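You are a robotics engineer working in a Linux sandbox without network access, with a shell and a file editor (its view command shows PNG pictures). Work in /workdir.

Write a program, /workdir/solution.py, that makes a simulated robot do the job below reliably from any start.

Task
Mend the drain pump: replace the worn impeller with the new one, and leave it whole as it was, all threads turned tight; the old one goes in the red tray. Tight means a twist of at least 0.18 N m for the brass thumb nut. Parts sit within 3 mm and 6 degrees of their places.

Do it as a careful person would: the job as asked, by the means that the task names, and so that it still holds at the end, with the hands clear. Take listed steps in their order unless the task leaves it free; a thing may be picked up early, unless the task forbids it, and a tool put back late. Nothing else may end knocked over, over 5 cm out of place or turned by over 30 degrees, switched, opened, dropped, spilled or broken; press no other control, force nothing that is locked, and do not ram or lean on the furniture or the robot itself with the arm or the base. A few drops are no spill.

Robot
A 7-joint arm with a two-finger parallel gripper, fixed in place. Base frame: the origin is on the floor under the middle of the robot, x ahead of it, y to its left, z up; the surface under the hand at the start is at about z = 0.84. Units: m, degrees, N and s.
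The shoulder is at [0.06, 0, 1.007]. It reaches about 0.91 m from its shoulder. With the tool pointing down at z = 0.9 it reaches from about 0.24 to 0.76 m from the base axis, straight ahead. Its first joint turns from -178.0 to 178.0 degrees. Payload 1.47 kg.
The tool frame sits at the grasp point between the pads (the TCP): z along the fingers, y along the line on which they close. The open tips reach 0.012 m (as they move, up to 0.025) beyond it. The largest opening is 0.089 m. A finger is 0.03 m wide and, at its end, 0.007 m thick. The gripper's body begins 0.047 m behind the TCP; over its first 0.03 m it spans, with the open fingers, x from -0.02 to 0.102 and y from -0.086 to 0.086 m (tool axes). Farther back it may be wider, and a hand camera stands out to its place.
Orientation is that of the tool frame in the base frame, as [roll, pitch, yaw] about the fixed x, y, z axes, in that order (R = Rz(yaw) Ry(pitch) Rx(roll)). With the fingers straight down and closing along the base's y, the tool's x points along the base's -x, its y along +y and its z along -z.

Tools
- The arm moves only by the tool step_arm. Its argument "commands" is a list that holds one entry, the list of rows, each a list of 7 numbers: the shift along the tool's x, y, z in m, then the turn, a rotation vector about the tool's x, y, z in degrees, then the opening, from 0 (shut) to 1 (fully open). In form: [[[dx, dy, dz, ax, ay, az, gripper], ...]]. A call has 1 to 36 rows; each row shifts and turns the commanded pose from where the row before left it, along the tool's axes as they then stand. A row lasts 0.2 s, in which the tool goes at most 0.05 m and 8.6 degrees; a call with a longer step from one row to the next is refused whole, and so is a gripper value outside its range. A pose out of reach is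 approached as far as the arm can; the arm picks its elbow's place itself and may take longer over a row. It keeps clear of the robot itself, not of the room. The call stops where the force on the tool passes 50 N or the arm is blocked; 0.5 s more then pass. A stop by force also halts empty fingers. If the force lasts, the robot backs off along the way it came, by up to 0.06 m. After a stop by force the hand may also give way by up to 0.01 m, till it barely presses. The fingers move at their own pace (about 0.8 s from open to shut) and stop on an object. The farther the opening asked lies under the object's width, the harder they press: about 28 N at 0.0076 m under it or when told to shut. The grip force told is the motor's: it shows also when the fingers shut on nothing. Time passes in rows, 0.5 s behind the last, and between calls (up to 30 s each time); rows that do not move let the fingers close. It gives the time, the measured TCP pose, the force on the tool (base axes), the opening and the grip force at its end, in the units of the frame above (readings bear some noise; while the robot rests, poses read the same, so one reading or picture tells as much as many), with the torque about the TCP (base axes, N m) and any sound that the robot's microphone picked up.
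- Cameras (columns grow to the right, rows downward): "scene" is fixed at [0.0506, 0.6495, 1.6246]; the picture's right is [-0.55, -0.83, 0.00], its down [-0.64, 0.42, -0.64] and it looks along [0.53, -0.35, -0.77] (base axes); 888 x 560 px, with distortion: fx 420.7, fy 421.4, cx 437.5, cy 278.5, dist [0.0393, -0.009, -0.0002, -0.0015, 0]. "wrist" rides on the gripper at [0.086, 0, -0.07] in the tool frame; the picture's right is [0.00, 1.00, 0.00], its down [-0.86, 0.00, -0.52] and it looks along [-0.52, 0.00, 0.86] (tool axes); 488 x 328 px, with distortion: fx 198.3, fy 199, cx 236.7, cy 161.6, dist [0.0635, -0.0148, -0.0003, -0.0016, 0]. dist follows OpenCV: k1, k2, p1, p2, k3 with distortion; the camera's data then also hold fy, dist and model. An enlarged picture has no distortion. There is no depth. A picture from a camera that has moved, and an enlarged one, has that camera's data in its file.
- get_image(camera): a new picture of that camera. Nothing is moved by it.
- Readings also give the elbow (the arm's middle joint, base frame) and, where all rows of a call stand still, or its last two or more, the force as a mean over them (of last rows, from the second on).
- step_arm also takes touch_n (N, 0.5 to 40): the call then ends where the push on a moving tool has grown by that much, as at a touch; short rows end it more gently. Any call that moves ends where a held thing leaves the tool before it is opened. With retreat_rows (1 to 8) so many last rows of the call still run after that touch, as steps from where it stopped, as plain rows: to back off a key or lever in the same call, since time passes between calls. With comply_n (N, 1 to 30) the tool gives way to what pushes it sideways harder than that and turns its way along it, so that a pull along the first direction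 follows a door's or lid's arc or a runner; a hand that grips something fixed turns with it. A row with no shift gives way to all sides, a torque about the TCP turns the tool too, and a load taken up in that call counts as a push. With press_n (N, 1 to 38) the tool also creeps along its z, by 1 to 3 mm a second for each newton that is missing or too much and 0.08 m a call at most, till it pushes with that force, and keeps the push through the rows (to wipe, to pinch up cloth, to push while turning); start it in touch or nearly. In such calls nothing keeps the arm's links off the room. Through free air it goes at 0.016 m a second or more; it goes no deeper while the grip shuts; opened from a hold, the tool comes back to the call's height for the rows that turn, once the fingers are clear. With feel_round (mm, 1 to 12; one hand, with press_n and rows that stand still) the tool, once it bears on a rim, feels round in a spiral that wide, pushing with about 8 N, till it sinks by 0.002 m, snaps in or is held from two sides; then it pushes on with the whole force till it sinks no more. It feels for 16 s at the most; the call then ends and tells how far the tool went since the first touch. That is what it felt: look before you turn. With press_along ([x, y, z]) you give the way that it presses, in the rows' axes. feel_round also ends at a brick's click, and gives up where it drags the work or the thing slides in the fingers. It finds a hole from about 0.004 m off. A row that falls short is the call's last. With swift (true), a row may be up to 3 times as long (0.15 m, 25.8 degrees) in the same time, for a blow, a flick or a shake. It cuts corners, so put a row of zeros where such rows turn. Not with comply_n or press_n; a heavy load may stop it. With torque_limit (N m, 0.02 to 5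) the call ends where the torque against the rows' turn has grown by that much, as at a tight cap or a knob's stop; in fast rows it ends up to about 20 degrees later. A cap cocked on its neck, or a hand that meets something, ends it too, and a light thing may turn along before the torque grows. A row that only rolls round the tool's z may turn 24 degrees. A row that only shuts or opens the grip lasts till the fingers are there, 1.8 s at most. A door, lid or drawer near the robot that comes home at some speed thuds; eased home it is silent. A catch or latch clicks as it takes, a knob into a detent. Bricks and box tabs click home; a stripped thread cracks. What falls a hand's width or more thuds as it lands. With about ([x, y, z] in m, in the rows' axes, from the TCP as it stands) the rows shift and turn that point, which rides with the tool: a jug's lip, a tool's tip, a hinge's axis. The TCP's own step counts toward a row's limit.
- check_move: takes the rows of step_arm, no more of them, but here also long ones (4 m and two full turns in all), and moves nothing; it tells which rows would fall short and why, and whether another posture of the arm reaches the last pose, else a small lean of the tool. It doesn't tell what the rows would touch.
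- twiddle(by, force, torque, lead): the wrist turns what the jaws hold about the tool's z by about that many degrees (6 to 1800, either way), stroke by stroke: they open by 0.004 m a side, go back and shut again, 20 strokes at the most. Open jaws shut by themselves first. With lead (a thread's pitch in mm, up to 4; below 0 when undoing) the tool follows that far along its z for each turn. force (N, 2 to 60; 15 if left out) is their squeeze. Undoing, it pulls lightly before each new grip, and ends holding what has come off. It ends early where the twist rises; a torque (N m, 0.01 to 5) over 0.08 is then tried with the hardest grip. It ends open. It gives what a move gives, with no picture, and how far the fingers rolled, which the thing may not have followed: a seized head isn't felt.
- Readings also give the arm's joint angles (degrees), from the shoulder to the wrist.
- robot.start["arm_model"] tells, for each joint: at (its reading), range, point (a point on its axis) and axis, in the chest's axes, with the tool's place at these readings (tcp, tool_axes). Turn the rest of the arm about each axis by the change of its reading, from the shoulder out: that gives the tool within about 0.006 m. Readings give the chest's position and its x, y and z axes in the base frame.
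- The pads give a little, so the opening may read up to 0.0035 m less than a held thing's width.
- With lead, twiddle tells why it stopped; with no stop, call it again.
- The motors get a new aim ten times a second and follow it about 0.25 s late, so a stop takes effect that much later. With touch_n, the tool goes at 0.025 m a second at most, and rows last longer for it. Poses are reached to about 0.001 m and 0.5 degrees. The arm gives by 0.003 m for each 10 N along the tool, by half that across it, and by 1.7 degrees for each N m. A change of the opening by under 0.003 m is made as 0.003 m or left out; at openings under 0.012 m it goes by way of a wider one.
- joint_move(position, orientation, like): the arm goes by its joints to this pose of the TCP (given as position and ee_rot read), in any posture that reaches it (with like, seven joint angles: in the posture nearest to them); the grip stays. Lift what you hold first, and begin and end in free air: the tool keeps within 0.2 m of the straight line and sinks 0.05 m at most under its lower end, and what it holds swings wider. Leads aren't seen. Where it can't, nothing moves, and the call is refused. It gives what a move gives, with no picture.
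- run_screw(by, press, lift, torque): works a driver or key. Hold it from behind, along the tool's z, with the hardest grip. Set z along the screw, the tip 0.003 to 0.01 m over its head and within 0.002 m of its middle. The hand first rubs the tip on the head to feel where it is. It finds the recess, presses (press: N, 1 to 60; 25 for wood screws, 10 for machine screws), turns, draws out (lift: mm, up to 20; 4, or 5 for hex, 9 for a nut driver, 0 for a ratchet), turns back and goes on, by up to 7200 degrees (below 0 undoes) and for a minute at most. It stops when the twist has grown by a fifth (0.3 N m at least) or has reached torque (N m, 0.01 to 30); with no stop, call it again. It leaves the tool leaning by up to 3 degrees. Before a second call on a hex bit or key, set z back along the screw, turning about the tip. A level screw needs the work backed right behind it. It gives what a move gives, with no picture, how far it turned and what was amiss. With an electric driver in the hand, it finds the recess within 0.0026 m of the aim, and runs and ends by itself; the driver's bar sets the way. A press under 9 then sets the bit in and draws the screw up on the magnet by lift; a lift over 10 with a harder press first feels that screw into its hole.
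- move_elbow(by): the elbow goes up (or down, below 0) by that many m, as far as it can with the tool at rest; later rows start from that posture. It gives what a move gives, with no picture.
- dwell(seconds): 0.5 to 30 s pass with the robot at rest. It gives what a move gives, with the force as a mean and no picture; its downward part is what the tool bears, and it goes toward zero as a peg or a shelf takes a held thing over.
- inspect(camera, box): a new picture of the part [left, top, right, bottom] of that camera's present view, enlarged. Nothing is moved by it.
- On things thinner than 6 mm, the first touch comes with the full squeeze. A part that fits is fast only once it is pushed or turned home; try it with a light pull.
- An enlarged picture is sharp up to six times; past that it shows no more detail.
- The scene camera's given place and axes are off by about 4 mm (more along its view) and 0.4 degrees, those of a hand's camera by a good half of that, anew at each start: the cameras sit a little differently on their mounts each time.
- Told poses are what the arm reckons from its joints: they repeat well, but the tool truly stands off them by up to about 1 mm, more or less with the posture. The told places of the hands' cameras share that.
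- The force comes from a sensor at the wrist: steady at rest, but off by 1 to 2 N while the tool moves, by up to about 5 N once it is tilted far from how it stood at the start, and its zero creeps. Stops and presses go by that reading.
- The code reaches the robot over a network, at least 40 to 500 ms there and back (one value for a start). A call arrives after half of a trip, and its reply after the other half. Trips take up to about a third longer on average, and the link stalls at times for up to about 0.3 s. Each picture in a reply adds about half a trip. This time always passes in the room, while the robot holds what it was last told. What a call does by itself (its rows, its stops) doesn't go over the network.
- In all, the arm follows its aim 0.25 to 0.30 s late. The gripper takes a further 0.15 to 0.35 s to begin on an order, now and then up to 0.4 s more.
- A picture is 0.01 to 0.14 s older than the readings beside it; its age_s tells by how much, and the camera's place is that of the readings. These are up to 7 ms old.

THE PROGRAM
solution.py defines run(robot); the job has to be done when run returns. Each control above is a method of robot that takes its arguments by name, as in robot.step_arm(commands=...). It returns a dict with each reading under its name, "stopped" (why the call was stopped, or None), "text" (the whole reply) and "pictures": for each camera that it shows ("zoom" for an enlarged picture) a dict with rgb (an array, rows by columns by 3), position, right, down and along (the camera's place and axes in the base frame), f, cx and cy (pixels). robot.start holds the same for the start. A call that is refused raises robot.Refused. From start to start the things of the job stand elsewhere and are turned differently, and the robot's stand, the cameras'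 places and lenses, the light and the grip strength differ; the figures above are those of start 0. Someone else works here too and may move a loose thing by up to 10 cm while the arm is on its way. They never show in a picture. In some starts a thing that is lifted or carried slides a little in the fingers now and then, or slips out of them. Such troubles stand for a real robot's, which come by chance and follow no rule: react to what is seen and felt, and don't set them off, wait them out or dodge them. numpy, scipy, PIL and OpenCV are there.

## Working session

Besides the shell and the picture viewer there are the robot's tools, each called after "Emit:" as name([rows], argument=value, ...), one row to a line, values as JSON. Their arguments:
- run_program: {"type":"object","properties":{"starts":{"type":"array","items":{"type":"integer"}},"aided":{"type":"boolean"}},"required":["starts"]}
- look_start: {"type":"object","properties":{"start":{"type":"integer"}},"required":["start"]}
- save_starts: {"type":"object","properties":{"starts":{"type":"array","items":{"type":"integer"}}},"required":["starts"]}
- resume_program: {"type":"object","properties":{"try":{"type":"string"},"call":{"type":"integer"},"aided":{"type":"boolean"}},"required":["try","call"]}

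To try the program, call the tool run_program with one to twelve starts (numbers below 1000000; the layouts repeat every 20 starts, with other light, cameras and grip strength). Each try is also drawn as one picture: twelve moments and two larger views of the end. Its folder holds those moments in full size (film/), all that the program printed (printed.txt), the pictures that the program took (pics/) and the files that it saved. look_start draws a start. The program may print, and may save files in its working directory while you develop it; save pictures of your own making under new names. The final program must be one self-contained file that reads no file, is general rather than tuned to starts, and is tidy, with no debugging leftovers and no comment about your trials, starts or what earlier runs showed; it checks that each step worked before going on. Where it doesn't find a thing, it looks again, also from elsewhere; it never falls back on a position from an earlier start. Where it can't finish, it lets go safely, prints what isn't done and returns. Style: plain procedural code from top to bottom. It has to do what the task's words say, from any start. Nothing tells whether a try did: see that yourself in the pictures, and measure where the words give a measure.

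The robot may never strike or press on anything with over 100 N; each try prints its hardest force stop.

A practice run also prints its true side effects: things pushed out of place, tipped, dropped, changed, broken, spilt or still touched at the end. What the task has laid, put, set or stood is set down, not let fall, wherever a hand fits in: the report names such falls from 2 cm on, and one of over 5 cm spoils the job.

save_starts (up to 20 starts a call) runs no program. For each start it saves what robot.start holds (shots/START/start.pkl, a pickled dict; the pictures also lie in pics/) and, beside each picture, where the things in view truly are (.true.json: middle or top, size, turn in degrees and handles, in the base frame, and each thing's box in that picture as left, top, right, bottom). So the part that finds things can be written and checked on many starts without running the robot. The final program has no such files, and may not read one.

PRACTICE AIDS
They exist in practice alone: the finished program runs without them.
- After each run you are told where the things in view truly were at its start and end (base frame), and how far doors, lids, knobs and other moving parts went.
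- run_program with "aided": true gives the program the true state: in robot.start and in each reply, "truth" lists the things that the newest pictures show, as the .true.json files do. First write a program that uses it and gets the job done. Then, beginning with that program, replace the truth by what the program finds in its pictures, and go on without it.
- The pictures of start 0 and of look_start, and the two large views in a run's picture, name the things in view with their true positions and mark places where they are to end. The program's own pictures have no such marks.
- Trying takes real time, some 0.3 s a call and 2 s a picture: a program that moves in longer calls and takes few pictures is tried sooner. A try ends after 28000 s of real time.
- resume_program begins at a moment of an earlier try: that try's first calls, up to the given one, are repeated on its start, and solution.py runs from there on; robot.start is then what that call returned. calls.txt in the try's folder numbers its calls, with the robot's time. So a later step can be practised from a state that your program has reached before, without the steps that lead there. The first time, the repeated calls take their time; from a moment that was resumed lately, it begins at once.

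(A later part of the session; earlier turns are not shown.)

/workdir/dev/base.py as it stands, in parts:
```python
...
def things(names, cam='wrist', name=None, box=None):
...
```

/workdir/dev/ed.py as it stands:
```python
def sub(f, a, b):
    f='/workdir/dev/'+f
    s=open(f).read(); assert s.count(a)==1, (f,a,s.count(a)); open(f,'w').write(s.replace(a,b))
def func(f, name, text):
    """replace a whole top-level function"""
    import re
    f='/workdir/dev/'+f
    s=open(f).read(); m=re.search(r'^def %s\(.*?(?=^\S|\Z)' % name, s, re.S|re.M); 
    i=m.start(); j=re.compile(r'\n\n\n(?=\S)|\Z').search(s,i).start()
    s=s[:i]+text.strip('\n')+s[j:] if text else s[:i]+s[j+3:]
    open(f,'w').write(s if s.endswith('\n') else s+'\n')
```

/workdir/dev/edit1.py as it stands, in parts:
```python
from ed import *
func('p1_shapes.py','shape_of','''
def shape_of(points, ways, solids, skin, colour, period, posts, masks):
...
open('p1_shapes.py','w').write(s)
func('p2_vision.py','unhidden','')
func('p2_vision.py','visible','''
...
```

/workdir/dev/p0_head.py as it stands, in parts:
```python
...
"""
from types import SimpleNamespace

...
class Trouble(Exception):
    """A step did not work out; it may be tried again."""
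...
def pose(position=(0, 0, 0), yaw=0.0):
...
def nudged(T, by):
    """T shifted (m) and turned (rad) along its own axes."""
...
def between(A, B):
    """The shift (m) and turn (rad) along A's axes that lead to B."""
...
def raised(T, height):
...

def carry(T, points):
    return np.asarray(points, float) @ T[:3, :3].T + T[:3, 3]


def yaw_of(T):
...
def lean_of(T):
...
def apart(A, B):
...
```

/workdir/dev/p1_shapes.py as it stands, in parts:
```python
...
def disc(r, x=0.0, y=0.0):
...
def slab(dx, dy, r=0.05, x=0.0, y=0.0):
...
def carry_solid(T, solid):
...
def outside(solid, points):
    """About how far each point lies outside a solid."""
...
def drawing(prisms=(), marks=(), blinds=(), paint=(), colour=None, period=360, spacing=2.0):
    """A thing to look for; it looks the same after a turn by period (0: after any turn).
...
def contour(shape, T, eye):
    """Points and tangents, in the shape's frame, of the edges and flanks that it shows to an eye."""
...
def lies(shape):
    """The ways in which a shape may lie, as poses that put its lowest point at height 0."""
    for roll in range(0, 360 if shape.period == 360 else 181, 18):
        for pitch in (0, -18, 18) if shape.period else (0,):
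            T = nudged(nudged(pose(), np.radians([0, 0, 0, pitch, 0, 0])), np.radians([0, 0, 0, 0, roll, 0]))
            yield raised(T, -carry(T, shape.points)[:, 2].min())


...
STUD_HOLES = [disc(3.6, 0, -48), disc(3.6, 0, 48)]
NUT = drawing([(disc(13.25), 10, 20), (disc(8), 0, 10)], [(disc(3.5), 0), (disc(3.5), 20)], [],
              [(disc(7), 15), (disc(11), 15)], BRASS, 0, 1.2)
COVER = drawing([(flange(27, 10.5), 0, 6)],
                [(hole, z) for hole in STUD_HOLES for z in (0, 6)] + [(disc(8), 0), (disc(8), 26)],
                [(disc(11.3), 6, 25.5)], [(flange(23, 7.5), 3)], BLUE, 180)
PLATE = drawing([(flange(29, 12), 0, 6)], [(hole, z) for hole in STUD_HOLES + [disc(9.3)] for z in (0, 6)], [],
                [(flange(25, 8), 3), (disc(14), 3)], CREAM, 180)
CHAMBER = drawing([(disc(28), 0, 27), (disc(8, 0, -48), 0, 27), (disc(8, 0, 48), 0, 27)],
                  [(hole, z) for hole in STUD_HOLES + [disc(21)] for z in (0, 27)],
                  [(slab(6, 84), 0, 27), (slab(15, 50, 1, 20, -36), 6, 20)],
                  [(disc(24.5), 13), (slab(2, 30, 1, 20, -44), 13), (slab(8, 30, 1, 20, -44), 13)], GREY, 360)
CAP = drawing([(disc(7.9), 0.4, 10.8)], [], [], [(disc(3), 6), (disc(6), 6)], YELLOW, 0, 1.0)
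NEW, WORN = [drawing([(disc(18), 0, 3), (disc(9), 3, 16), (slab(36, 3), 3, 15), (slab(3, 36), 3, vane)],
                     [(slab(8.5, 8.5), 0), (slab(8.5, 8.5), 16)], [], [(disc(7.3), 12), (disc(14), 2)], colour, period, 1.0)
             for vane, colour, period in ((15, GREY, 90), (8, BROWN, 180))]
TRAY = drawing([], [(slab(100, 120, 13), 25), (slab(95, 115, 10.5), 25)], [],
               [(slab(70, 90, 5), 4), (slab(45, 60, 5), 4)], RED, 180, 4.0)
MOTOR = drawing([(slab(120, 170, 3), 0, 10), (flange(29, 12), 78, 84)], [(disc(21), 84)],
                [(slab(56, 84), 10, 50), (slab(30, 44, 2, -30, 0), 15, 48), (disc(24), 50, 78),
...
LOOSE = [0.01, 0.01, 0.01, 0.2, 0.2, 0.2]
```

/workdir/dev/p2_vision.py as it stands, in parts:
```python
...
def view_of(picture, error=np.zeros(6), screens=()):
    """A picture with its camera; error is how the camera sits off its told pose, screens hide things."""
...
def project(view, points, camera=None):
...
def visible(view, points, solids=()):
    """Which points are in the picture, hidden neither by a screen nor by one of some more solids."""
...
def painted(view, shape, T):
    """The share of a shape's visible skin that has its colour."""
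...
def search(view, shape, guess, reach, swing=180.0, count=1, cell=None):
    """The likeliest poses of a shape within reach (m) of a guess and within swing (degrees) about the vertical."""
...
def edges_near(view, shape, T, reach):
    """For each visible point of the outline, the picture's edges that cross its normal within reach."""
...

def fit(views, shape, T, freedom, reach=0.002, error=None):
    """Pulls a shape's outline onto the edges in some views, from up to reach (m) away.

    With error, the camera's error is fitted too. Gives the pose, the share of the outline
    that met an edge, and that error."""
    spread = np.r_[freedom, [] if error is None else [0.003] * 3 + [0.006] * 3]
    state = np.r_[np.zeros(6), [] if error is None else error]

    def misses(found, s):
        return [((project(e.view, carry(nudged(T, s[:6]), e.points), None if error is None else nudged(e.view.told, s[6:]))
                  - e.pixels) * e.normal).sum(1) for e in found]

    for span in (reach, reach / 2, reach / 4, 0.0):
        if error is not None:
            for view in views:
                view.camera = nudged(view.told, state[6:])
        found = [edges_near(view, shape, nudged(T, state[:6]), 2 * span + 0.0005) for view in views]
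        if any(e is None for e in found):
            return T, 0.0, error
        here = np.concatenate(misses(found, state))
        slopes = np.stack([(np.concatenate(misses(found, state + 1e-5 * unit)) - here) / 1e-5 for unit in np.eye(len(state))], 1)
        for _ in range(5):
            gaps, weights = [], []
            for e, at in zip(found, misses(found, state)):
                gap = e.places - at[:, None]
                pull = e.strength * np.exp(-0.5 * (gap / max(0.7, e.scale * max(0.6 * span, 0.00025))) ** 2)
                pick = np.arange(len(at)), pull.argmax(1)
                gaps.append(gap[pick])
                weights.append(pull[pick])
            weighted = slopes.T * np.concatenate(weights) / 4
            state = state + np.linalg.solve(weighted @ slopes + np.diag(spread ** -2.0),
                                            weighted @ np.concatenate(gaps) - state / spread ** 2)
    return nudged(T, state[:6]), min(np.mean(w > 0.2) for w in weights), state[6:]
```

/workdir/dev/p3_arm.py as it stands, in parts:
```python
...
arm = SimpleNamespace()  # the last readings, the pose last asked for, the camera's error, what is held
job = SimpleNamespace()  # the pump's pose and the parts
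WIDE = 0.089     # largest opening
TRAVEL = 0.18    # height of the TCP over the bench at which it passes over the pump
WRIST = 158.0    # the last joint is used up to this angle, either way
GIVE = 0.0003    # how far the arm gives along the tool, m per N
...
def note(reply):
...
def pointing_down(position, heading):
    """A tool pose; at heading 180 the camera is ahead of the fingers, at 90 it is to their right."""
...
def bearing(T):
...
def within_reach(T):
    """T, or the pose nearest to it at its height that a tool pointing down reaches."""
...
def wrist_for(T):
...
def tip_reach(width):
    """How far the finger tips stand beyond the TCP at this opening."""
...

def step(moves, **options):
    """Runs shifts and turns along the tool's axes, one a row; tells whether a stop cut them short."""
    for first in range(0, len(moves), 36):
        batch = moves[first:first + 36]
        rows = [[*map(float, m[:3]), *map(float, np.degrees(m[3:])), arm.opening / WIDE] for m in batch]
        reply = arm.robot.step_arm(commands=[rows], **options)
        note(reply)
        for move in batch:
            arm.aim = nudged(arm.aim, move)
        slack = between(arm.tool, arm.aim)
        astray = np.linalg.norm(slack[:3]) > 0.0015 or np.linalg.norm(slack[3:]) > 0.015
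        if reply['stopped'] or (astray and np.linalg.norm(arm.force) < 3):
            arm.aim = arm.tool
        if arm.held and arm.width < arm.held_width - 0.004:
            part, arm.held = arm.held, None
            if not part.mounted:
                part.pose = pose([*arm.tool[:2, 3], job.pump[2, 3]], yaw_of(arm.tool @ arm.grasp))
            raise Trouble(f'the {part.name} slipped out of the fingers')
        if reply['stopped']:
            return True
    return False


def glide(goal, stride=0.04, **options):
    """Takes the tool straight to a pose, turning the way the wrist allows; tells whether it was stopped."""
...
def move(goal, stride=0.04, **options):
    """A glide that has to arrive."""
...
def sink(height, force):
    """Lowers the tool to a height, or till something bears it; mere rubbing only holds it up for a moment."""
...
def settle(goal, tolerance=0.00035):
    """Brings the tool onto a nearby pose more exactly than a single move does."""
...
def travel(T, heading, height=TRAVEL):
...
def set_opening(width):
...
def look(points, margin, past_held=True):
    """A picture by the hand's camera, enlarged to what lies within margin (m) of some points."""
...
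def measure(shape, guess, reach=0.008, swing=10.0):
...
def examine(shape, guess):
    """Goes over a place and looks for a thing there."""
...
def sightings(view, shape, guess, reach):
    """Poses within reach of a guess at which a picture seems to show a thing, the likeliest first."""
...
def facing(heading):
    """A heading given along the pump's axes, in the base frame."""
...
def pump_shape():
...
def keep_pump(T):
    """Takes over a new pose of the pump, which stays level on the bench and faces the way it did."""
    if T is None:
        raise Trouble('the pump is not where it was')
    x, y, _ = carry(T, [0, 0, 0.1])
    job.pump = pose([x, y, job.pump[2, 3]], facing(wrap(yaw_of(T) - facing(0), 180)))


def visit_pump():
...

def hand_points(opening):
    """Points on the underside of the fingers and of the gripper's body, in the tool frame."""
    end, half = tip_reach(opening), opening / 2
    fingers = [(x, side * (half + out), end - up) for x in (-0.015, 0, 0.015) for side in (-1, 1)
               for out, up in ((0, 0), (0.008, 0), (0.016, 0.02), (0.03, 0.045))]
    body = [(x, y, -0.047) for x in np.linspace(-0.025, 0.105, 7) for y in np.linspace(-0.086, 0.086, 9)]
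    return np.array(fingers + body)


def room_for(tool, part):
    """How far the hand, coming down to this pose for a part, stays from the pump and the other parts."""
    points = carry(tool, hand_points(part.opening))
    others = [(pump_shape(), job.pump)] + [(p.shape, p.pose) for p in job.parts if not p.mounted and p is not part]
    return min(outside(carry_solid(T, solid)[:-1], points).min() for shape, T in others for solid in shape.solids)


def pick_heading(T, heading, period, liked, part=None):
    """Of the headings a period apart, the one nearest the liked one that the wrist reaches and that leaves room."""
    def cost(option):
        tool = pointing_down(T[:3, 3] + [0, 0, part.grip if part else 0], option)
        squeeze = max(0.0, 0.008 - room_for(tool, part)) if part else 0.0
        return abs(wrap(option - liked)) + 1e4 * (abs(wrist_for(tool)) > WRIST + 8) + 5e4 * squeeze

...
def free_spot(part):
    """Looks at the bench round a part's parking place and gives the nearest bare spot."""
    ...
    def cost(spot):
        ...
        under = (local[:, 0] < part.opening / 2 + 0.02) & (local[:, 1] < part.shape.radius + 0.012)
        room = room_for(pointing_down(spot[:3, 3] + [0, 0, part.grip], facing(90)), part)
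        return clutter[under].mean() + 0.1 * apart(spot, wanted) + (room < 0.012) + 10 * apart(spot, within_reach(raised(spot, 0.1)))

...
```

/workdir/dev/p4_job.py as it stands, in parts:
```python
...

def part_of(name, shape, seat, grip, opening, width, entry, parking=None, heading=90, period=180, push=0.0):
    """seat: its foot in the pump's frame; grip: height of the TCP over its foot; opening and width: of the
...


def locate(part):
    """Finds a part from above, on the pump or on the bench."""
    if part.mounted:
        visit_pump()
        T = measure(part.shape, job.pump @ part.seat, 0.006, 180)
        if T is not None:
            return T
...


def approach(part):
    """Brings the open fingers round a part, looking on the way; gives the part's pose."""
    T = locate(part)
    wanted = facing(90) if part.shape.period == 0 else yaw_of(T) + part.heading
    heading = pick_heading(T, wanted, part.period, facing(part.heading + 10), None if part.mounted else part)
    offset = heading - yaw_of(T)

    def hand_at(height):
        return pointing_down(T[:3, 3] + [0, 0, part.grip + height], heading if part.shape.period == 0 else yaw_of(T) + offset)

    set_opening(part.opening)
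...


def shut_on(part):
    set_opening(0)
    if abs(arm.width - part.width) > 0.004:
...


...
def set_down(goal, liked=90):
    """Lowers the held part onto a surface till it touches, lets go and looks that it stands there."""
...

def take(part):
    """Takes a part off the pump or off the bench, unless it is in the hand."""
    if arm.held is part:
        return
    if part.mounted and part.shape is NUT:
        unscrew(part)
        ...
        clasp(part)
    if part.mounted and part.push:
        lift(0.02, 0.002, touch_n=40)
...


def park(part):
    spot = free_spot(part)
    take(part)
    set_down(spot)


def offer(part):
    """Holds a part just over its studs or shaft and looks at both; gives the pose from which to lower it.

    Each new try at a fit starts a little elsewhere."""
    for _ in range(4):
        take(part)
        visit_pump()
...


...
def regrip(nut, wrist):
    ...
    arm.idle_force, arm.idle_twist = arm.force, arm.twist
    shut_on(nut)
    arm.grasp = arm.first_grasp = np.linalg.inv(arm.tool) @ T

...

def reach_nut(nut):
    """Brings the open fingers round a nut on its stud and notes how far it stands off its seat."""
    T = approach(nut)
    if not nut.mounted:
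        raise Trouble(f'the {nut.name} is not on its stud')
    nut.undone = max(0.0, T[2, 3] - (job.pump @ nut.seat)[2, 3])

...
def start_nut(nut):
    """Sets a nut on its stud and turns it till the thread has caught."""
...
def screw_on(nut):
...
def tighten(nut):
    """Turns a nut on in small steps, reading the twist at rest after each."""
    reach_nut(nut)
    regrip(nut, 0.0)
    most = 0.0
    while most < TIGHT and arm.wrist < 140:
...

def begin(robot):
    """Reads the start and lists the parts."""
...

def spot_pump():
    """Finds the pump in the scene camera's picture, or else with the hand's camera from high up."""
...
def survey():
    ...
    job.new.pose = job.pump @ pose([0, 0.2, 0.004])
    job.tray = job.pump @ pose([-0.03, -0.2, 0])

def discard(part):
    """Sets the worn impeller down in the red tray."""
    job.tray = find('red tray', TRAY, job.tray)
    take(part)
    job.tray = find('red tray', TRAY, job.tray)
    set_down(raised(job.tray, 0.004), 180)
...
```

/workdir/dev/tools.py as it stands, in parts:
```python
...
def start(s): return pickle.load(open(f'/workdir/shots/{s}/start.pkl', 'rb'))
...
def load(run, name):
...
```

View /workdir/pics/capv.png

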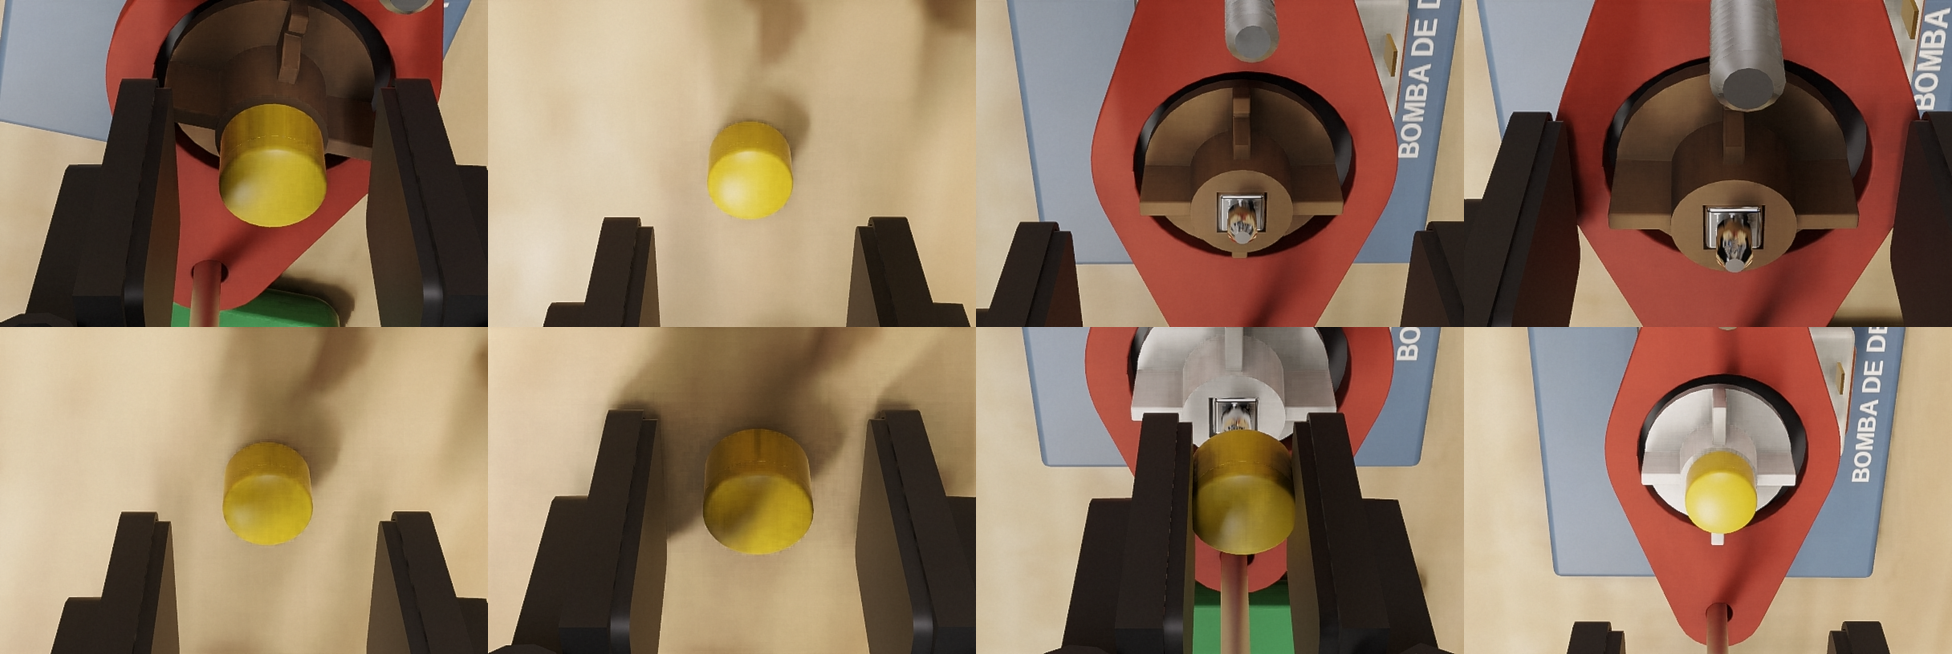

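```bash
cd /workdir/dev && cat > edit2.py <<'EOF'
from ed import *
# ---- head
sub('p0_head.py','''def carry(T, points):''','''def tilted(T, about_x, about_y):
    """T turned about its own x, then about its own y."""
    return nudged(nudged(T, np.radians([0, 0, 0, about_x, 0, 0])), np.radians([0, 0, 0, 0, about_y, 0]))


def backed(T, distance):
    return T @ pose([0, 0, -distance])


def carry(T, points):''')
# ---- shapes
sub('p1_shapes.py',"T = nudged(nudged(pose(), np.radians([0, 0, 0, pitch, 0, 0])), np.radians([0, 0, 0, 0, roll, 0]))","T = tilted(pose(), pitch, roll)")
sub('p1_shapes.py','''NUT = drawing([(disc(13.25), 10, 20), (disc(8), 0, 10)], [(disc(3.5), 0), (disc(3.5), 20)], [],
''','''NUT = drawing([(disc(13.25), 10, 20)], [(disc(3.5), 20), (disc(3.5), 0), (disc(8), 0)], [(disc(8), 0, 10)],
''')
sub('p1_shapes.py',"CAP = drawing([(disc(7.9), 0.4, 10.8)], [], [],","CAP = drawing([(disc(7.9), 0.4, 10.8)], [(disc(2.8), 0.4)], [],")
sub('p1_shapes.py','''(slab(95, 115, 10.5), 25)], [],
''','''(slab(95, 115, 10.5), 25)],
               [(slab(3, 108, x=x), 0, 24) for x in (-48, 48)] + [(slab(88, 3, y=y), 0, 24) for y in (-58, 58)],
''')
# ---- vision
func('p2_vision.py','fit','''
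def fit(views, shape, T, freedom, reach=0.002, error=None):
    """Pulls a shape's outline onto the edges in some views, from up to reach (m) away.

    With error, the camera's error is fitted too. Gives the pose, the share of the outline
    that met an edge, and that error."""
    spread = np.r_[freedom, [] if error is None else [0.003] * 3 + [0.006] * 3]
    state = np.r_[np.zeros(6), [] if error is None else error]

    def misses(found, s):
        cameras = [e.view.camera if error is None else nudged(e.view.told, s[6:]) for e in found]
        moved = nudged(T, s[:6])
        return [((project(e.view, carry(moved, e.points), camera) - e.pixels) * e.normal).sum(1)
                for e, camera in zip(found, cameras)]

    for span in (reach, reach / 2, reach / 4, 0.0):
        if error is not None:
            for view in views:
                view.camera = nudged(view.told, state[6:])
        found = [e for view in views if (e := edges_near(view, shape, nudged(T, state[:6]), 2 * span + 0.0005))]
        if not found:
            return T, 0.0, error
        here = np.concatenate(misses(found, state))
        slopes = np.stack([np.concatenate(misses(found, state + 1e-5 * unit)) - here
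                           for unit in np.eye(len(state))], 1) / 1e-5
        for _ in range(5):
            gaps, weights = [], []
            for e, at in zip(found, misses(found, state)):
                gap = e.places - at[:, None]
                pull = e.strength * np.exp(-0.5 * (gap / max(0.7, e.scale * max(0.6 * span, 0.00025))) ** 2)
                pick = np.arange(len(at)), pull.argmax(1)
                gaps.append(gap[pick])
                weights.append(pull[pick])
            weighted = slopes.T * np.concatenate(weights) / 4
            state = state + np.linalg.solve(weighted @ slopes + np.diag(spread ** -2.0),
                                            weighted @ np.concatenate(gaps) - state / spread ** 2)
    return nudged(T, state[:6]), np.mean(np.concatenate(weights) > 0.2), state[6:]


def ranked(views, shape, fits):
    """The poses of some fits that the views bear out, the one that explains most first."""
    merits = []
    for T, share, _ in fits:
        shown = [visible(view, carry(T, contour(shape, T, view.camera[:3, 3])[0])).sum() for view in views]
        paint = np.average([painted(view, shape, T) for view in views], weights=np.add(shown, 1e-6))
        if share > 0.55 and paint > 0.5:
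            merits.append(((share - 0.35) * sum(shown) * paint, T))
    return [T for _, T in sorted(merits, key=lambda m: -m[0])]


def glimpses(view, shape, place, reach):
    """Poses at which a view seems to show a thing, however it lies, within reach of a place on its support."""
    starts = [T for lie in lies(shape)
              for T in search(view, shape, pose(place) @ lie, reach, count=2, cell=shape.radius / 35 + reach / 150)]
    return ranked([view], shape, [fit([view], shape, T, LOOSE, 0.005) for T in starts])
''')
# ---- arm
sub('p3_arm.py','''                part.pose = pose([*arm.tool[:2, 3], job.pump[2, 3]], yaw_of(arm.tool @ arm.grasp))
''','''                part.pose, part.astray = arm.tool @ arm.grasp, True
''')
func('p3_arm.py','rise','''
def rise(height=TRAVEL):
    """Takes the tool up to a height over the bench."""
    missing = job.pump[2, 3] + height - arm.aim[2, 3]
    if missing > 0.004 and glide(within_reach(raised(arm.aim, missing)), 0.025):
        raise Trouble('the hand caught on something while rising')
''')
func('p3_arm.py','find','''
def stations(near):
    """Places on the bench from which to look for a thing, the nearest first."""
    grid = [job.pump @ pose([x, y, 0]) for x in (-0.2, 0.02, 0.2) for y in (-0.22, 0, 0.22)]
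    return sorted([pose([*near[:2, 3], job.pump[2, 3]])] + grid, key=lambda T: apart(T, near))


def overlook(station):
    travel(station, bearing(station) + 180, 0.28)
    return look(station[None, :3, 3], 0.16)


def find(name, shape, guess):
    """Looks for an upright thing where it should be, then round there, then over the whole work place."""
    T = examine(shape, guess)
    if T is not None:
        return T
    for station in stations(guess):
        for sighting in sightings(overlook(station), shape, station, 0.14):
            T = examine(shape, sighting)
            if T is not None:
                return T
    raise Trouble(f'the {name} is nowhere to be seen')
''')
func('p3_arm.py','hand_points','''
@cache
def hand_points(opening):
    """Points on the fingers, on the gripper's body and on the wrist, in the tool frame."""
    end, half = tip_reach(opening), opening / 2
    fingers = [(x, side * (half + out), end - up) for x in np.linspace(-0.015, 0.015, 5) for side in (-1, 1)
               for up in np.arange(0, 0.05, 0.008) for out in (0, 0.008 + 0.45 * up)]
    body = [(x, y, z) for x in np.linspace(-0.025, 0.105, 7) for y in np.linspace(-0.086, 0.086, 9)
            for z in (-0.047, -0.077)]
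    wrist = [(0.06 * np.cos(a), 0.06 * np.sin(a), z) for a in np.arange(12) * np.pi / 6 for z in (-0.12, -0.18, -0.24)]
    return np.array(fingers + body + wrist)
''')
func('p3_arm.py','room_for','''
def room_for(tool, part, opening):
    """How far the hand, coming down to this pose for a part, stays from the other things.

    There is no room where the hand has failed before."""
    if any(np.linalg.norm(between(tool, T) * [1, 1, 1, 0.04, 0.04, 0.04]) < 0.015 for T in job.failed):
        return 0.0
    points = carry(tool, hand_points(opening))
    others = [(p.shape, p.pose) for p in job.parts if not p.mounted and not p.astray and p is not part]
    others += [(pump_shape(), raised(job.pump, 0.003)), (TRAY, job.tray)]
    return min(outside(carry_solid(T, solid)[:-1], points).min() for shape, T in others for solid in shape.solids)
''')
sub('p3_arm.py',"room_for(tool, part)) if part","room_for(tool, part, part.opening)) if part")
sub('p3_arm.py',"facing(90)), part)\n","facing(90)), part, part.opening)\n")
sub('p0_head.py',"from types import","from functools import cache\nfrom types import")
# ---- job
s=open('p4_job.py').read()
i=s.index('def part_of'); j=s.index('def approach')
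head='''# ---------------------------------------------------------------- a part that has fallen or been moved

RELEASES = [tilted(pointing_down([0, 0, 0], 0), x, y) for x in range(-40, 41, 5) for y in range(-45, 61, 5)]


def middle_of(part, T):
    return T @ pose([0, 0, part.shape.points[:, 2].max() / 2])


def is_twin(part, T):
    """Whether what was seen at T is the other nut."""
    return any(p.shape is part.shape and p is not part and not p.mounted and apart(T, p.pose) < 0.015
               for p in job.parts)


def pump_solids():
    return [carry_solid(job.pump, solid) for solid in pump_shape().solids]


def scrutinise(part, guess, level):
    """Looks from three sides how a part lies near a guess; gives its pose, or None."""
    shape, middle, solids, views = part.shape, middle_of(part, guess), pump_solids(), []
    outward = np.degrees(np.arctan2(*(middle - job.pump)[1::-1, 3]))
    for side in outward + np.array([-95, 0, 95]):
        stand = pose(middle[:3, 3], side) @ pose([0.06, 0, 0])
        travel(stand, pick_heading(stand, side + 180, 15, side + 180))
        views.append(look(middle[None, :3, 3], shape.radius + 0.02))
        views[-1].screens += solids
    fits = []
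    for view in views:
        for T in glimpses(view, shape, [*middle[:2, 3], level], 0.02)[:12]:
            ray = T[:3, 3] - view.camera[:3, 3]
            for depth in (-0.05, 0, 0.05):
                rough = fit(views, shape, pose(depth * ray) @ T, LOOSE, 0.006)[0]
                fits.append(fit(views, shape, rough, LOOSE))
    for T in ranked(views, shape, fits):
        points = carry(T, shape.points)
        sunk = max(job.pump[2, 3] - points[:, 2].min(), *[-outside(solid, points).min() for solid in solids])
        if sunk < 0.0045:
            flipped = part is job.plate and T[2, 2] < 0
            return tilted(T @ pose([0, 0, 0.006]), 0, 180) if flipped else T
    return None


def hunt(part):
    """Finds a part however it lies, on the bench or on the pump."""
    seat = job.pump @ part.seat
    places = [raised(T, 0.005) for T in stations(part.pose)] + [seat, raised(seat, part.entry)]
    for place in sorted(places, key=lambda T: apart(T, part.pose) - 0.01 * (T[2, 3] >= seat[2, 3])):
        view, tried = overlook(place), []
        view.screens += pump_solids()
        for guess in glimpses(view, part.shape, place[:3, 3], 0.14):
            if len(tried) < 2 and not is_twin(part, guess) and all(apart(guess, T) > 0.03 for T in tried):
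                tried.append(guess)
                T = scrutinise(part, guess, place[2, 3])
                if T is not None and not is_twin(part, T):
                    return T
    raise Trouble(f'the {part.name} is nowhere to be seen')


def release_costs(part, grasp, opening):
    """For each of RELEASES, how far the part is from upright there and how awkwardly the hand stands."""
    ups = np.array(RELEASES)[:, 2, :3].T
    hand = hand_points(opening)
    lowest = (hand @ ups - 0.01 * (hand[:, 2:] < -0.04)).min(0)
    hanging = (carry(grasp, part.shape.points[::3]) @ ups).min(0) - lowest
    tilt, lean = np.degrees(np.arccos(np.clip([grasp[:3, 2] @ ups, -ups[2]], -1, 1)))
    return tilt + 0.3 * lean + 4000 * np.maximum(hanging, 0)


def grasps(part, T):
    """Tool poses that get a part lying at T between the fingers, with its width there; the best come first."""
    solids, options = [carry_solid(T, solid) for solid in part.shape.solids], []
    for (grip, width), pitch, spin in product(part.grips, range(0, 360, 10), (0, 180)):
        way = T @ tilted(grip, 0, pitch) @ pose(yaw=spin)
        opening = width + PLAY
        for aside, depth in product((-0.009, 0, 0.009), (0.004, 0.008, 0.013)) if way[2, 2] < -0.47 else ():
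            tool = way @ pose([aside, 0, depth - tip_reach(width)])
            hand = carry(tool, hand_points(opening))
            if hand[:, 2].min() > job.pump[2, 3] + 0.003 and min(outside(s, hand).min() for s in solids) > 0.003:
                cost = release_costs(part, np.linalg.inv(tool) @ T, opening).min() + 0.3 * lean_of(tool)
                options.append((cost + 400 * abs(aside) - 800 * depth + 0.03 * abs(wrist_for(tool)), tool, width))
    return [option[1:] for option in sorted(options, key=lambda option: option[0])]


def releases(part, grasp, opening, spot):
    """Tool poses that set a held part down on a spot, as upright as can be and lengthwise to the pump."""
    for k in np.argsort(release_costs(part, grasp, opening)):
        options = []
        for heading in range(0, 360, 15):
            tool = pose(yaw=heading) @ RELEASES[k]
            T = tool @ grasp
            foot = [*middle_of(part, T)[:2, 3], carry(T, part.shape.points)[:, 2].min()]
            askew = abs(T[:3, 1 if part.shape.radius > 0.03 else 2] @ job.pump[:3, 0])
            options.append((askew + abs(wrist_for(tool)) / 1000, pose(spot[:3, 3] - foot) @ tool))
        yield from (tool for _, tool in sorted(options, key=lambda option: option[0]))


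def lean_in(tool, part, opening, short):
    """Brings the tilted hand down to a way short of a pose, if it has room there and the arm reaches it."""
    before = backed(tool, short)
    stretch = np.linalg.norm(backed(tool, 0.247)[:3, 3] - arm.shoulder)
    if not 0.27 < stretch < 0.69 or abs(wrist_for(pose(tool[:3, 3], yaw_of(tool)))) > 150:
        return False
    if min(room_for(T, part, opening) for T in (tool, before)) < 0.003:
        return False
    travel(before, yaw_of(tool), HIGH)
    path = [arm.aim, pose(arm.aim[:3, 3] - tool[:3, 3]) @ tool, raised(before, 0.02), tool]
    rows = rows_of([between(A, B) for A, B in zip(path, path[1:])])
    if 'short' in arm.robot.check_move(commands=[rows])['text']:
        job.failed.append(tool)
        return False
    move(path[1])
    move(path[2], touch_n=6)
    return True


def let_go():
    """Lowers the held part till something bears it, opens the fingers and draws them back."""
    part = arm.held
    sink(arm.tool[2, 3] - carry(arm.tool @ arm.grasp, part.shape.points)[:, 2].min() + job.pump[2, 3] - 0.008, 3)
    part.pose, part.astray = arm.tool @ arm.grasp, True
    set_opening(arm.width + PLAY)
    glide(backed(arm.aim, 0.04), touch_n=6)


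def stand_up(part, T):
    """Picks a part up as it lies and sets it down on a free spot, as nearly upright as the hand can turn it."""
    spot = free_spot(part)
    for tool, width in grasps(part, T):
        if lean_in(tool, part, width + PLAY, 0.025):
            break
    else:
        raise Trouble(f'the hand cannot get at the {part.name}')
    job.failed.append(tool)
    set_opening(width + PLAY)
    move(backed(tool, 0.025), touch_n=4)
    move(tool, 0.004, touch_n=4)
    settle(tool, 0.0007)
    shut_on(part, width, width + PLAY)
    arm.grasp = np.linalg.inv(arm.tool) @ T
    move(backed(tool, 0.025), touch_n=12)
    move(raised(arm.aim, 0.05), touch_n=12)
    job.failed.pop()
    rise(HIGH)
    for goal in releases(part, arm.grasp, width + PLAY, spot):
        if lean_in(goal, part, width + PLAY, 0.0):
            break
    let_go()


def recover(part):
    """Sees to it that a part stands on its seat, or upright on the bench with room for the hand."""
    for _ in range(6):
        if arm.held:
            let_go()
        rise()
        set_opening(WIDE)
        T = part.pose = hunt(part)
        upright = T[2, 2] > 0.995
        part.mounted = upright and apart(T, job.pump @ part.seat) < 0.004
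        if upright and not part.mounted and T[2, 3] < job.pump[2, 3] + 0.0025:
            part.pose = pose([*T[:2, 3], job.pump[2, 3]], yaw_of(T))
            part.astray = room_for(hand_over(part, part.pose), part, part.opening) < 0.004
        if part.mounted or not part.astray:
            part.astray = False
            return
        stand_up(part, T)
    raise Trouble(f'the {part.name} does not get upright')


# ---------------------------------------------------------------- taking, carrying and fitting a part

def locate(part):
    """Finds a part from above, upright on the pump or on the bench."""
    if part.astray:
        recover(part)
    if part.mounted:
        visit_pump()
        part.pose = job.pump @ part.seat
        T = measure(part.shape, part.pose, 0.006, 180)
    else:
        T = examine(part.shape, part.pose)
    if T is None or is_twin(part, T):
        part.mounted, part.astray = False, True
        raise Trouble(f'the {part.name} is not where it was')
    part.pose = T
    return T


def hand_over(part, T):
    """The tool pose at which the hand takes an upright part."""
    wanted = facing(90) if part.shape.period == 0 else yaw_of(T) + part.heading
    heading = pick_heading(T, wanted, part.period, facing(part.heading + 10), None if part.mounted else part)
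    return pointing_down(T[:3, 3] + [0, 0, part.grip], heading)


'''
s=head+s[j:]
open('p4_job.py','w').write(s)
sub('p4_job.py','''    wanted = facing(90) if part.shape.period == 0 else yaw_of(T) + part.heading
    heading = pick_heading(T, wanted, part.period, facing(part.heading + 10), None if part.mounted else part)
    offset = heading - yaw_of(T)

    def hand_at(height):
        return pointing_down(T[:3, 3] + [0, 0, part.grip + height], heading if part.shape.period == 0 else yaw_of(T) + offset)
''','''    heading = yaw_of(hand_over(part, T))
    offset = heading - yaw_of(T)

    def hand_at(height):
        return pointing_down(T[:3, 3] + [0, 0, part.grip + height], yaw_of(T) + offset if part.shape.period else heading)

    if not part.mounted:
        part.astray = True
        job.failed.append(hand_at(0))''')
func('p4_job.py','shut_on','''
def shut_on(part, width, opening):
    set_opening(0)
    if abs(arm.width - width) > 0.004:
        set_opening(opening)
        raise Trouble(f'the fingers did not close on the {part.name}')
    arm.held, arm.held_width = part, arm.width
''')
sub('p4_job.py','''    shut_on(part)
    closer''','''    shut_on(part, part.width, part.opening)
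    if not part.mounted:
        part.astray = False
        job.failed.pop()
    closer''')
sub('p4_job.py',"    shut_on(nut)\n","    shut_on(nut, nut.width, nut.opening)\n")
sub('p4_job.py','''    if T is None:
        raise Trouble(f'the {part.name} does not stand''','''    if T is None:
        part.astray = True
        raise Trouble(f'the {part.name} does not stand''')
sub('p4_job.py','''    if arm.held is part:
        return
''','''    if part.astray:
        recover(part)
    if arm.held is part:
        return
''')
sub('p4_job.py','''def locate(part):
    """Finds a part from above, upright on the pump or on the bench."""
    if part.astray:
        recover(part)
''','''def locate(part):
    """Finds a part from above, upright on the pump or on the bench."""
''')
func('p4_job.py','park','''
def park(part):
    if part.astray:
        recover(part)
    if part.mounted or arm.held:
        spot = free_spot(part)
        take(part)
        set_down(spot)
''')
sub('p4_job.py','''    T = approach(nut)
    if not nut.mounted:
        raise Trouble(f'the {nut.name} is not on its stud')
    nut.undone = max(0.0, T[2, 3] - (job.pump @ nut.seat)[2, 3])''','''    nut.undone = max(0.0, approach(nut)[2, 3] - (job.pump @ nut.seat)[2, 3])''')
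sub('p4_job.py','''        reach_nut(nut)
    else:
        start_nut(nut)''','''        reach_nut(nut)
    if not nut.mounted or nut.undone > 0.003:
        start_nut(nut)''')
sub('p4_job.py','''reading the twist at rest after each."""
''','''reading the twist at rest after each."""
    if not nut.mounted:
        screw_on(nut)
''')
s=open('p4_job.py').read()
i=s.index('def begin'); j=s.index('def spot_pump')
s=s[:i]+'''def across(z, width, every=180):
    """Grips through a part's axis at a height (mm), one for each so many degrees round it."""
    return [(pose([0, 0, z / 1000], yaw + 90), width / 1000) for yaw in range(0, 180, every)]


def pinches(x, y, height):
    """Grips on a part's two faces, at either side and at either end (mm)."""
    places = [(x, 0), (-x, 0), (0, y), (0, -y)]
    return [(tilted(pose(np.array([*xy, height / 2]) / 1000), 90, 0), height / 1000) for xy in places]


def part_of(name, shape, seat, entry, parking, grip, opening, width, grips, heading=90, period=180, **more):
    """seat: its foot in the pump's frame; entry: height over the seat at which it meets its studs or shaft;
    parking: where it waits, in the pump's frame; grip: height of the TCP over its foot; opening and width: of
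    the fingers round it and on it; grips: other places to hold it by; heading and period: how the hand may
    stand to it; top and straddle, for a push fit: its height, and the opening with which the tips press on it."""
    part = SimpleNamespace(name=name, shape=shape, seat=pose(seat), entry=entry, parking=parking, grip=grip,
                           opening=opening, width=width, grips=grips, heading=heading, period=period,
                           top=None, straddle=None, mounted=True, astray=False, pose=None, tries=0, undone=0.0)
    vars(part).update(more)
    return part


def begin(robot):
    """Reads the start and lists the parts."""
    arm.robot, arm.held, arm.opening, arm.error = robot, None, WIDE, np.zeros(6)
    note(robot.start)
    arm.aim = arm.tool
    arm.shoulder = np.add(robot.start['chest position'], robot.start['arm_model']['point'][0])
    arm.lens = view_of(robot.start['pictures']['wrist'])
    arm.mount = np.linalg.inv(arm.tool) @ arm.lens.told
    job.pump, job.failed = pose([0.5, 0, 0.84]), []
    job.nuts = [part_of(f'{side} nut', NUT, (0, y, 0.123), 0.009, (-0.14, 1.5 * y), 0.033, 0.037, 0.0263,
                        across(15, 26.3, 15) + across(5, 16, 15), period=15)
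                for side, y in (('left', 0.048), ('right', -0.048))]
    job.cover = part_of('cover', COVER, (0, 0, 0.117), 0.012, (-0.225, -0.14), 0.035, 0.036, 0.022,
                        across(18, 22, 30) + across(3, 54) + pinches(23, 52, 6))
    job.plate = part_of('wear plate', PLATE, (0, 0, 0.111), 0.018, (-0.225, 0), 0.0222, 0.07, 0.058,
                        across(5, 58) + pinches(25, 54, 6))
    job.chamber = part_of('chamber', CHAMBER, (0, 0, 0.084), 0.045, (-0.225, 0.145), 0.03, 0.07, 0.056,
                          across(8, 56) + across(19, 56) + pinches(24, 50, 27))
    job.cap = part_of('cap', CAP, (0, 0, 0.098), 0.006, (-0.14, 0), 0.0267, 0.03, 0.016,
                      across(6, 16, 15), period=15, top=0.012, straddle=0.0)
    vanes = across(8, 36, 90) + across(2, 36, 15)
    job.worn = part_of('worn impeller', WORN, (0, 0, 0.081), 0.022, (-0.14, -0.14), 0.0288, 0.05, 0.036,
                       vanes, top=0.016)
    job.new = part_of('new impeller', NEW, (0, 0, 0.081), 0.022, (-0.14, 0.14), 0.03, 0.046, 0.0275,
                      vanes, 135, 90, top=0.016, straddle=0.013, mounted=False)
    job.parts = [*job.nuts, job.cover, job.plate, job.chamber, job.cap, job.worn, job.new]


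'''+s[j:]
open('p4_job.py','w').write(s)
sub('p4_job.py',"part.mounted and part.push:","part.mounted and part.top:")
sub('p4_job.py',"job.tray = job.pump @ pose([-0.03, -0.2, 0])","job.tray = find('red tray', TRAY, job.pump @ pose([-0.03, -0.2, 0]))")
sub('p4_job.py','''    job.tray = find('red tray', TRAY, job.tray)
    take(part)
''','''    take(part)
''')
sub('p4_job.py',"    for _ in range(4):\n        try:","    for _ in range(10):\n        try:")
sub('p0_head.py',"from types import","from itertools import product\nfrom types import")
sub('p3_arm.py','''WRIST = 158.0''','''HIGH = 0.22      # the same, for a tilted hand
PLAY = 0.012     # how much wider than a fallen part the fingers open
WRIST = 158.0''')
sub('p3_arm.py','''def step(moves, **options):''','''def rows_of(moves):
    return [[*map(float, m[:3]), *map(float, np.degrees(m[3:])), arm.opening / WIDE] for m in moves]


def step(moves, **options):''')
sub('p3_arm.py','''        rows = [[*map(float, m[:3]), *map(float, np.degrees(m[3:])), arm.opening / WIDE] for m in batch]
        reply = arm.robot.step_arm(commands=[rows], **options)''','''        reply = arm.robot.step_arm(commands=[rows_of(batch)], **options)''')
EOF
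python edit2.py && python -V && python build.py final && python -c "
import sys; sys.path.insert(0,'/workdir'); import solution" && grep -n "walrus\|:=" /workdir/solution.py
```

```text
Python 3.13.15
385:        found = [e for view in views if (e := edges_near(view, shape, nudged(T, state[:6]), 2 * span + 0.0005))]
```

```bash
cd /workdir/dev && python - <<'EOF'
from ed import *
sub('p4_job.py','''@ pose([0.06, 0, 0])
        travel(stand, pick_heading(stand, side + 180, 15, side + 180))''','''@ pose([0.09, 0, 0])
        travel(stand, pick_heading(stand, side + 180, 15, side + 180), HIGH)''')
sub('p4_job.py','''        rise()
        set_opening(WIDE)
        T = part.pose''','''        rise(HIGH)
        set_opening(WIDE)
        T = part.pose''')
EOF
python build.py final; cat > t10.py <<'EOF'
import sys, pickle, time
exec(open('/workdir/solution.py').read())
np.set_printoptions(precision=2, suppress=True, linewidth=170)
r=SimpleNamespace(start=pickle.load(open('/workdir/shots/0/start.pkl','rb')))
begin(r); job.pump=pose([0.58,0.17,0.84]); job.tray=job.pump@pose([-0.03,-0.2,0]); job.new.pose=job.pump@pose([0,0.2,0.004])
def tl(T): return np.degrees(np.arccos(np.clip(T[2,2],-1,1)))
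def test(part,xy,ax,ay,level=0.0,yaw=20):
    part.mounted=False; part.astray=True
    T=tilted(pose(yaw=yaw),ax,ay); T=job.pump@pose([*xy,level-carry(T,part.shape.points)[:,2].min()])@T
    t0=time.time(); G=grasps(part,T); t1=time.time()
    for k,(tool,w) in enumerate(G):
        if min(room_for(x,part,w+PLAY) for x in (tool,backed(tool,0.025)))>=0.003: break
    else: print(part.name,'NONE',len(G)); return
    g=np.linalg.inv(tool)@T; spot=job.pump@pose([*part.parking,0])
    for n,goal in enumerate(releases(part,g,w+PLAY,spot)):
        if room_for(goal,part,w+PLAY)>=0.003: break
    hand=carry(goal,hand_points(w+PLAY))
    print(part.name,'tilt %.0f'%tl(T),'n',len(G),'k',k,'w',w,'pick z',tool[:3,2],'lean %.0f'%lean_of(tool),'mid in tool',middle_of(part,g)[:3,3]*1000,'-> rel',n,'lean %.0f'%lean_of(goal),'tilt %.0f'%tl(goal@g),'hand low %.1f'%((hand[:,2].min()-0.84)*1000),'t %.1f %.1f'%(t1-t0,time.time()-t1))
    part.mounted=True
n=job.nuts[0]
test(n,(-0.15,0),0,180); test(n,(-0.15,0),0,90); test(n,(-0.15,0),0,62); test(n,(-0.029,0.053),0,0,0.013); test(n,(-0.004,0.067),-52,0,0.013); test(n,(-0.054,-0.067),0,180,0.013)
test(job.cover,(-0.15,0),0,126); test(job.cover,(-0.09,-0.04),26,0); test(job.cover,(-0.1,-0.03),0,126,yaw=80)
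test(job.plate,(-0.085,0.02),0,14); test(job.plate,(-0.15,0.02),0,0);
test(job.chamber,(-0.15,0),0,180); test(job.chamber,(-0.15,0),0,90); test(job.chamber,(-0.1,0),20,0)
test(job.cap,(-0.15,0),0,180); test(job.cap,(-0.15,0),0,90); test(job.cap,(-0.045,0.0),0,90,0.013)
test(job.new,(-0.15,0),0,180); test(job.new,(-0.15,0),0,100); test(job.worn,(-0.03,-0.2),0,0,0.004)
EOF
python t10.py
```

```text
left nut NONE 0
left nut tilt 90 n 78 k 22 w 0.0263 pick z [-0.32 -0.12 -0.94] lean 20 mid in tool [ 4.7  -0.   22.63] -> rel 1 lean 35 tilt 35 hand low 5.6 t 0.2 0.1
left nut tilt 62 n 96 k 18 w 0.0263 pick z [-0.35 -0.13 -0.93] lean 22 mid in tool [ 3.21  0.   24.75] -> rel 0 lean 35 tilt 5 hand low 4.4 t 0.2 0.1
left nut tilt 0 n 2304 k 526 w 0.0263 pick z [ 0.13 -0.11 -0.98] lean 10 mid in tool [-8.13  0.   21.85] -> rel 0 lean 10 tilt 0 hand low 3.7 t 1.1 1.7
left nut tilt 52 n 970 k 16 w 0.0263 pick z [ 0.27 -0.74 -0.62] lean 52 mid in tool [-9.   -0.   16.92] -> rel 0 lean 0 tilt 0 hand low 2.8 t 0.6 0.1
left nut NONE 1560
cover tilt 126 n 170 k 0 w 0.006 pick z [-0.55 -0.2  -0.81] lean 36 mid in tool [-52.    10.    16.52] -> rel 0 lean 40 tilt 50 hand low 5.2 t 0.2 0.0
cover tilt 26 n 476 k 13 w 0.022 pick z [-0.15  0.41 -0.9 ] lean 26 mid in tool [ 0.    0.   21.95] -> rel 0 lean 0 tilt 0 hand low 10.4 t 0.3 0.0
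cover tilt 126 n 170 k 2 w 0.006 pick z [-0.1  -0.58 -0.81] lean 36 mid in tool [ 52.   -10.    16.52] -> rel 0 lean 40 tilt 50 hand low 5.2 t 0.2 0.0
wear plate NONE 0
wear plate tilt 0 n 6 k 0 w 0.058 pick z [-0.  0. -1.] lean 0 mid in tool [-0.    0.   19.16] -> rel 0 lean 0 tilt 0 hand low 3.7 t 0.0 0.0
chamber tilt 180 n 168 k 0 w 0.056 pick z [-0.3   0.81 -0.5 ] lean 60 mid in tool [-13.76   0.    11.27] -> rel 0 lean 45 tilt 75 hand low 14.7 t 0.1 0.0
chamber tilt 90 n 546 k 0 w 0.027 pick z [ 0. -0. -1.] lean 0 mid in tool [-50.    -0.    11.92] -> rel 0 lean 40 tilt 50 hand low 3.1 t 0.3 0.0
chamber tilt 20 n 368 k 295 w 0.056 pick z [ 0.17 -0.47 -0.87] lean 30 mid in tool [-4.79 -0.   12.06] -> rel 0 lean 35 tilt 15 hand low 10.5 t 0.2 0.8
cap NONE 0
cap tilt 90 n 6 k 2 w 0.016 pick z [ 0. -0. -1.] lean 0 mid in tool [ 9.6   0.   20.99] -> rel 0 lean 35 tilt 55 hand low 3.0 t 0.1 0.0
cap NONE 372
new impeller tilt 180 n 964 k 2 w 0.036 pick z [ 0.81  0.3  -0.5 ] lean 60 mid in tool [-14.2    0.    19.34] -> rel 1 lean 30 tilt 90 hand low 0.3 t 0.5 0.0
new impeller tilt 100 n 410 k 73 w 0.036 pick z [-0.47 -0.17 -0.87] lean 30 mid in tool [-5.64 -0.   14.29] -> rel 1 lean 30 tilt 40 hand low -0.1 t 0.2 0.2
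worn impeller tilt 0 n 192 k 0 w 0.036 pick z [-0. -0. -1.] lean 0 mid in tool [ 0.   -0.   16.34] -> rel 0 lean 0 tilt 0 hand low 1.4 t 0.2 0.0
```

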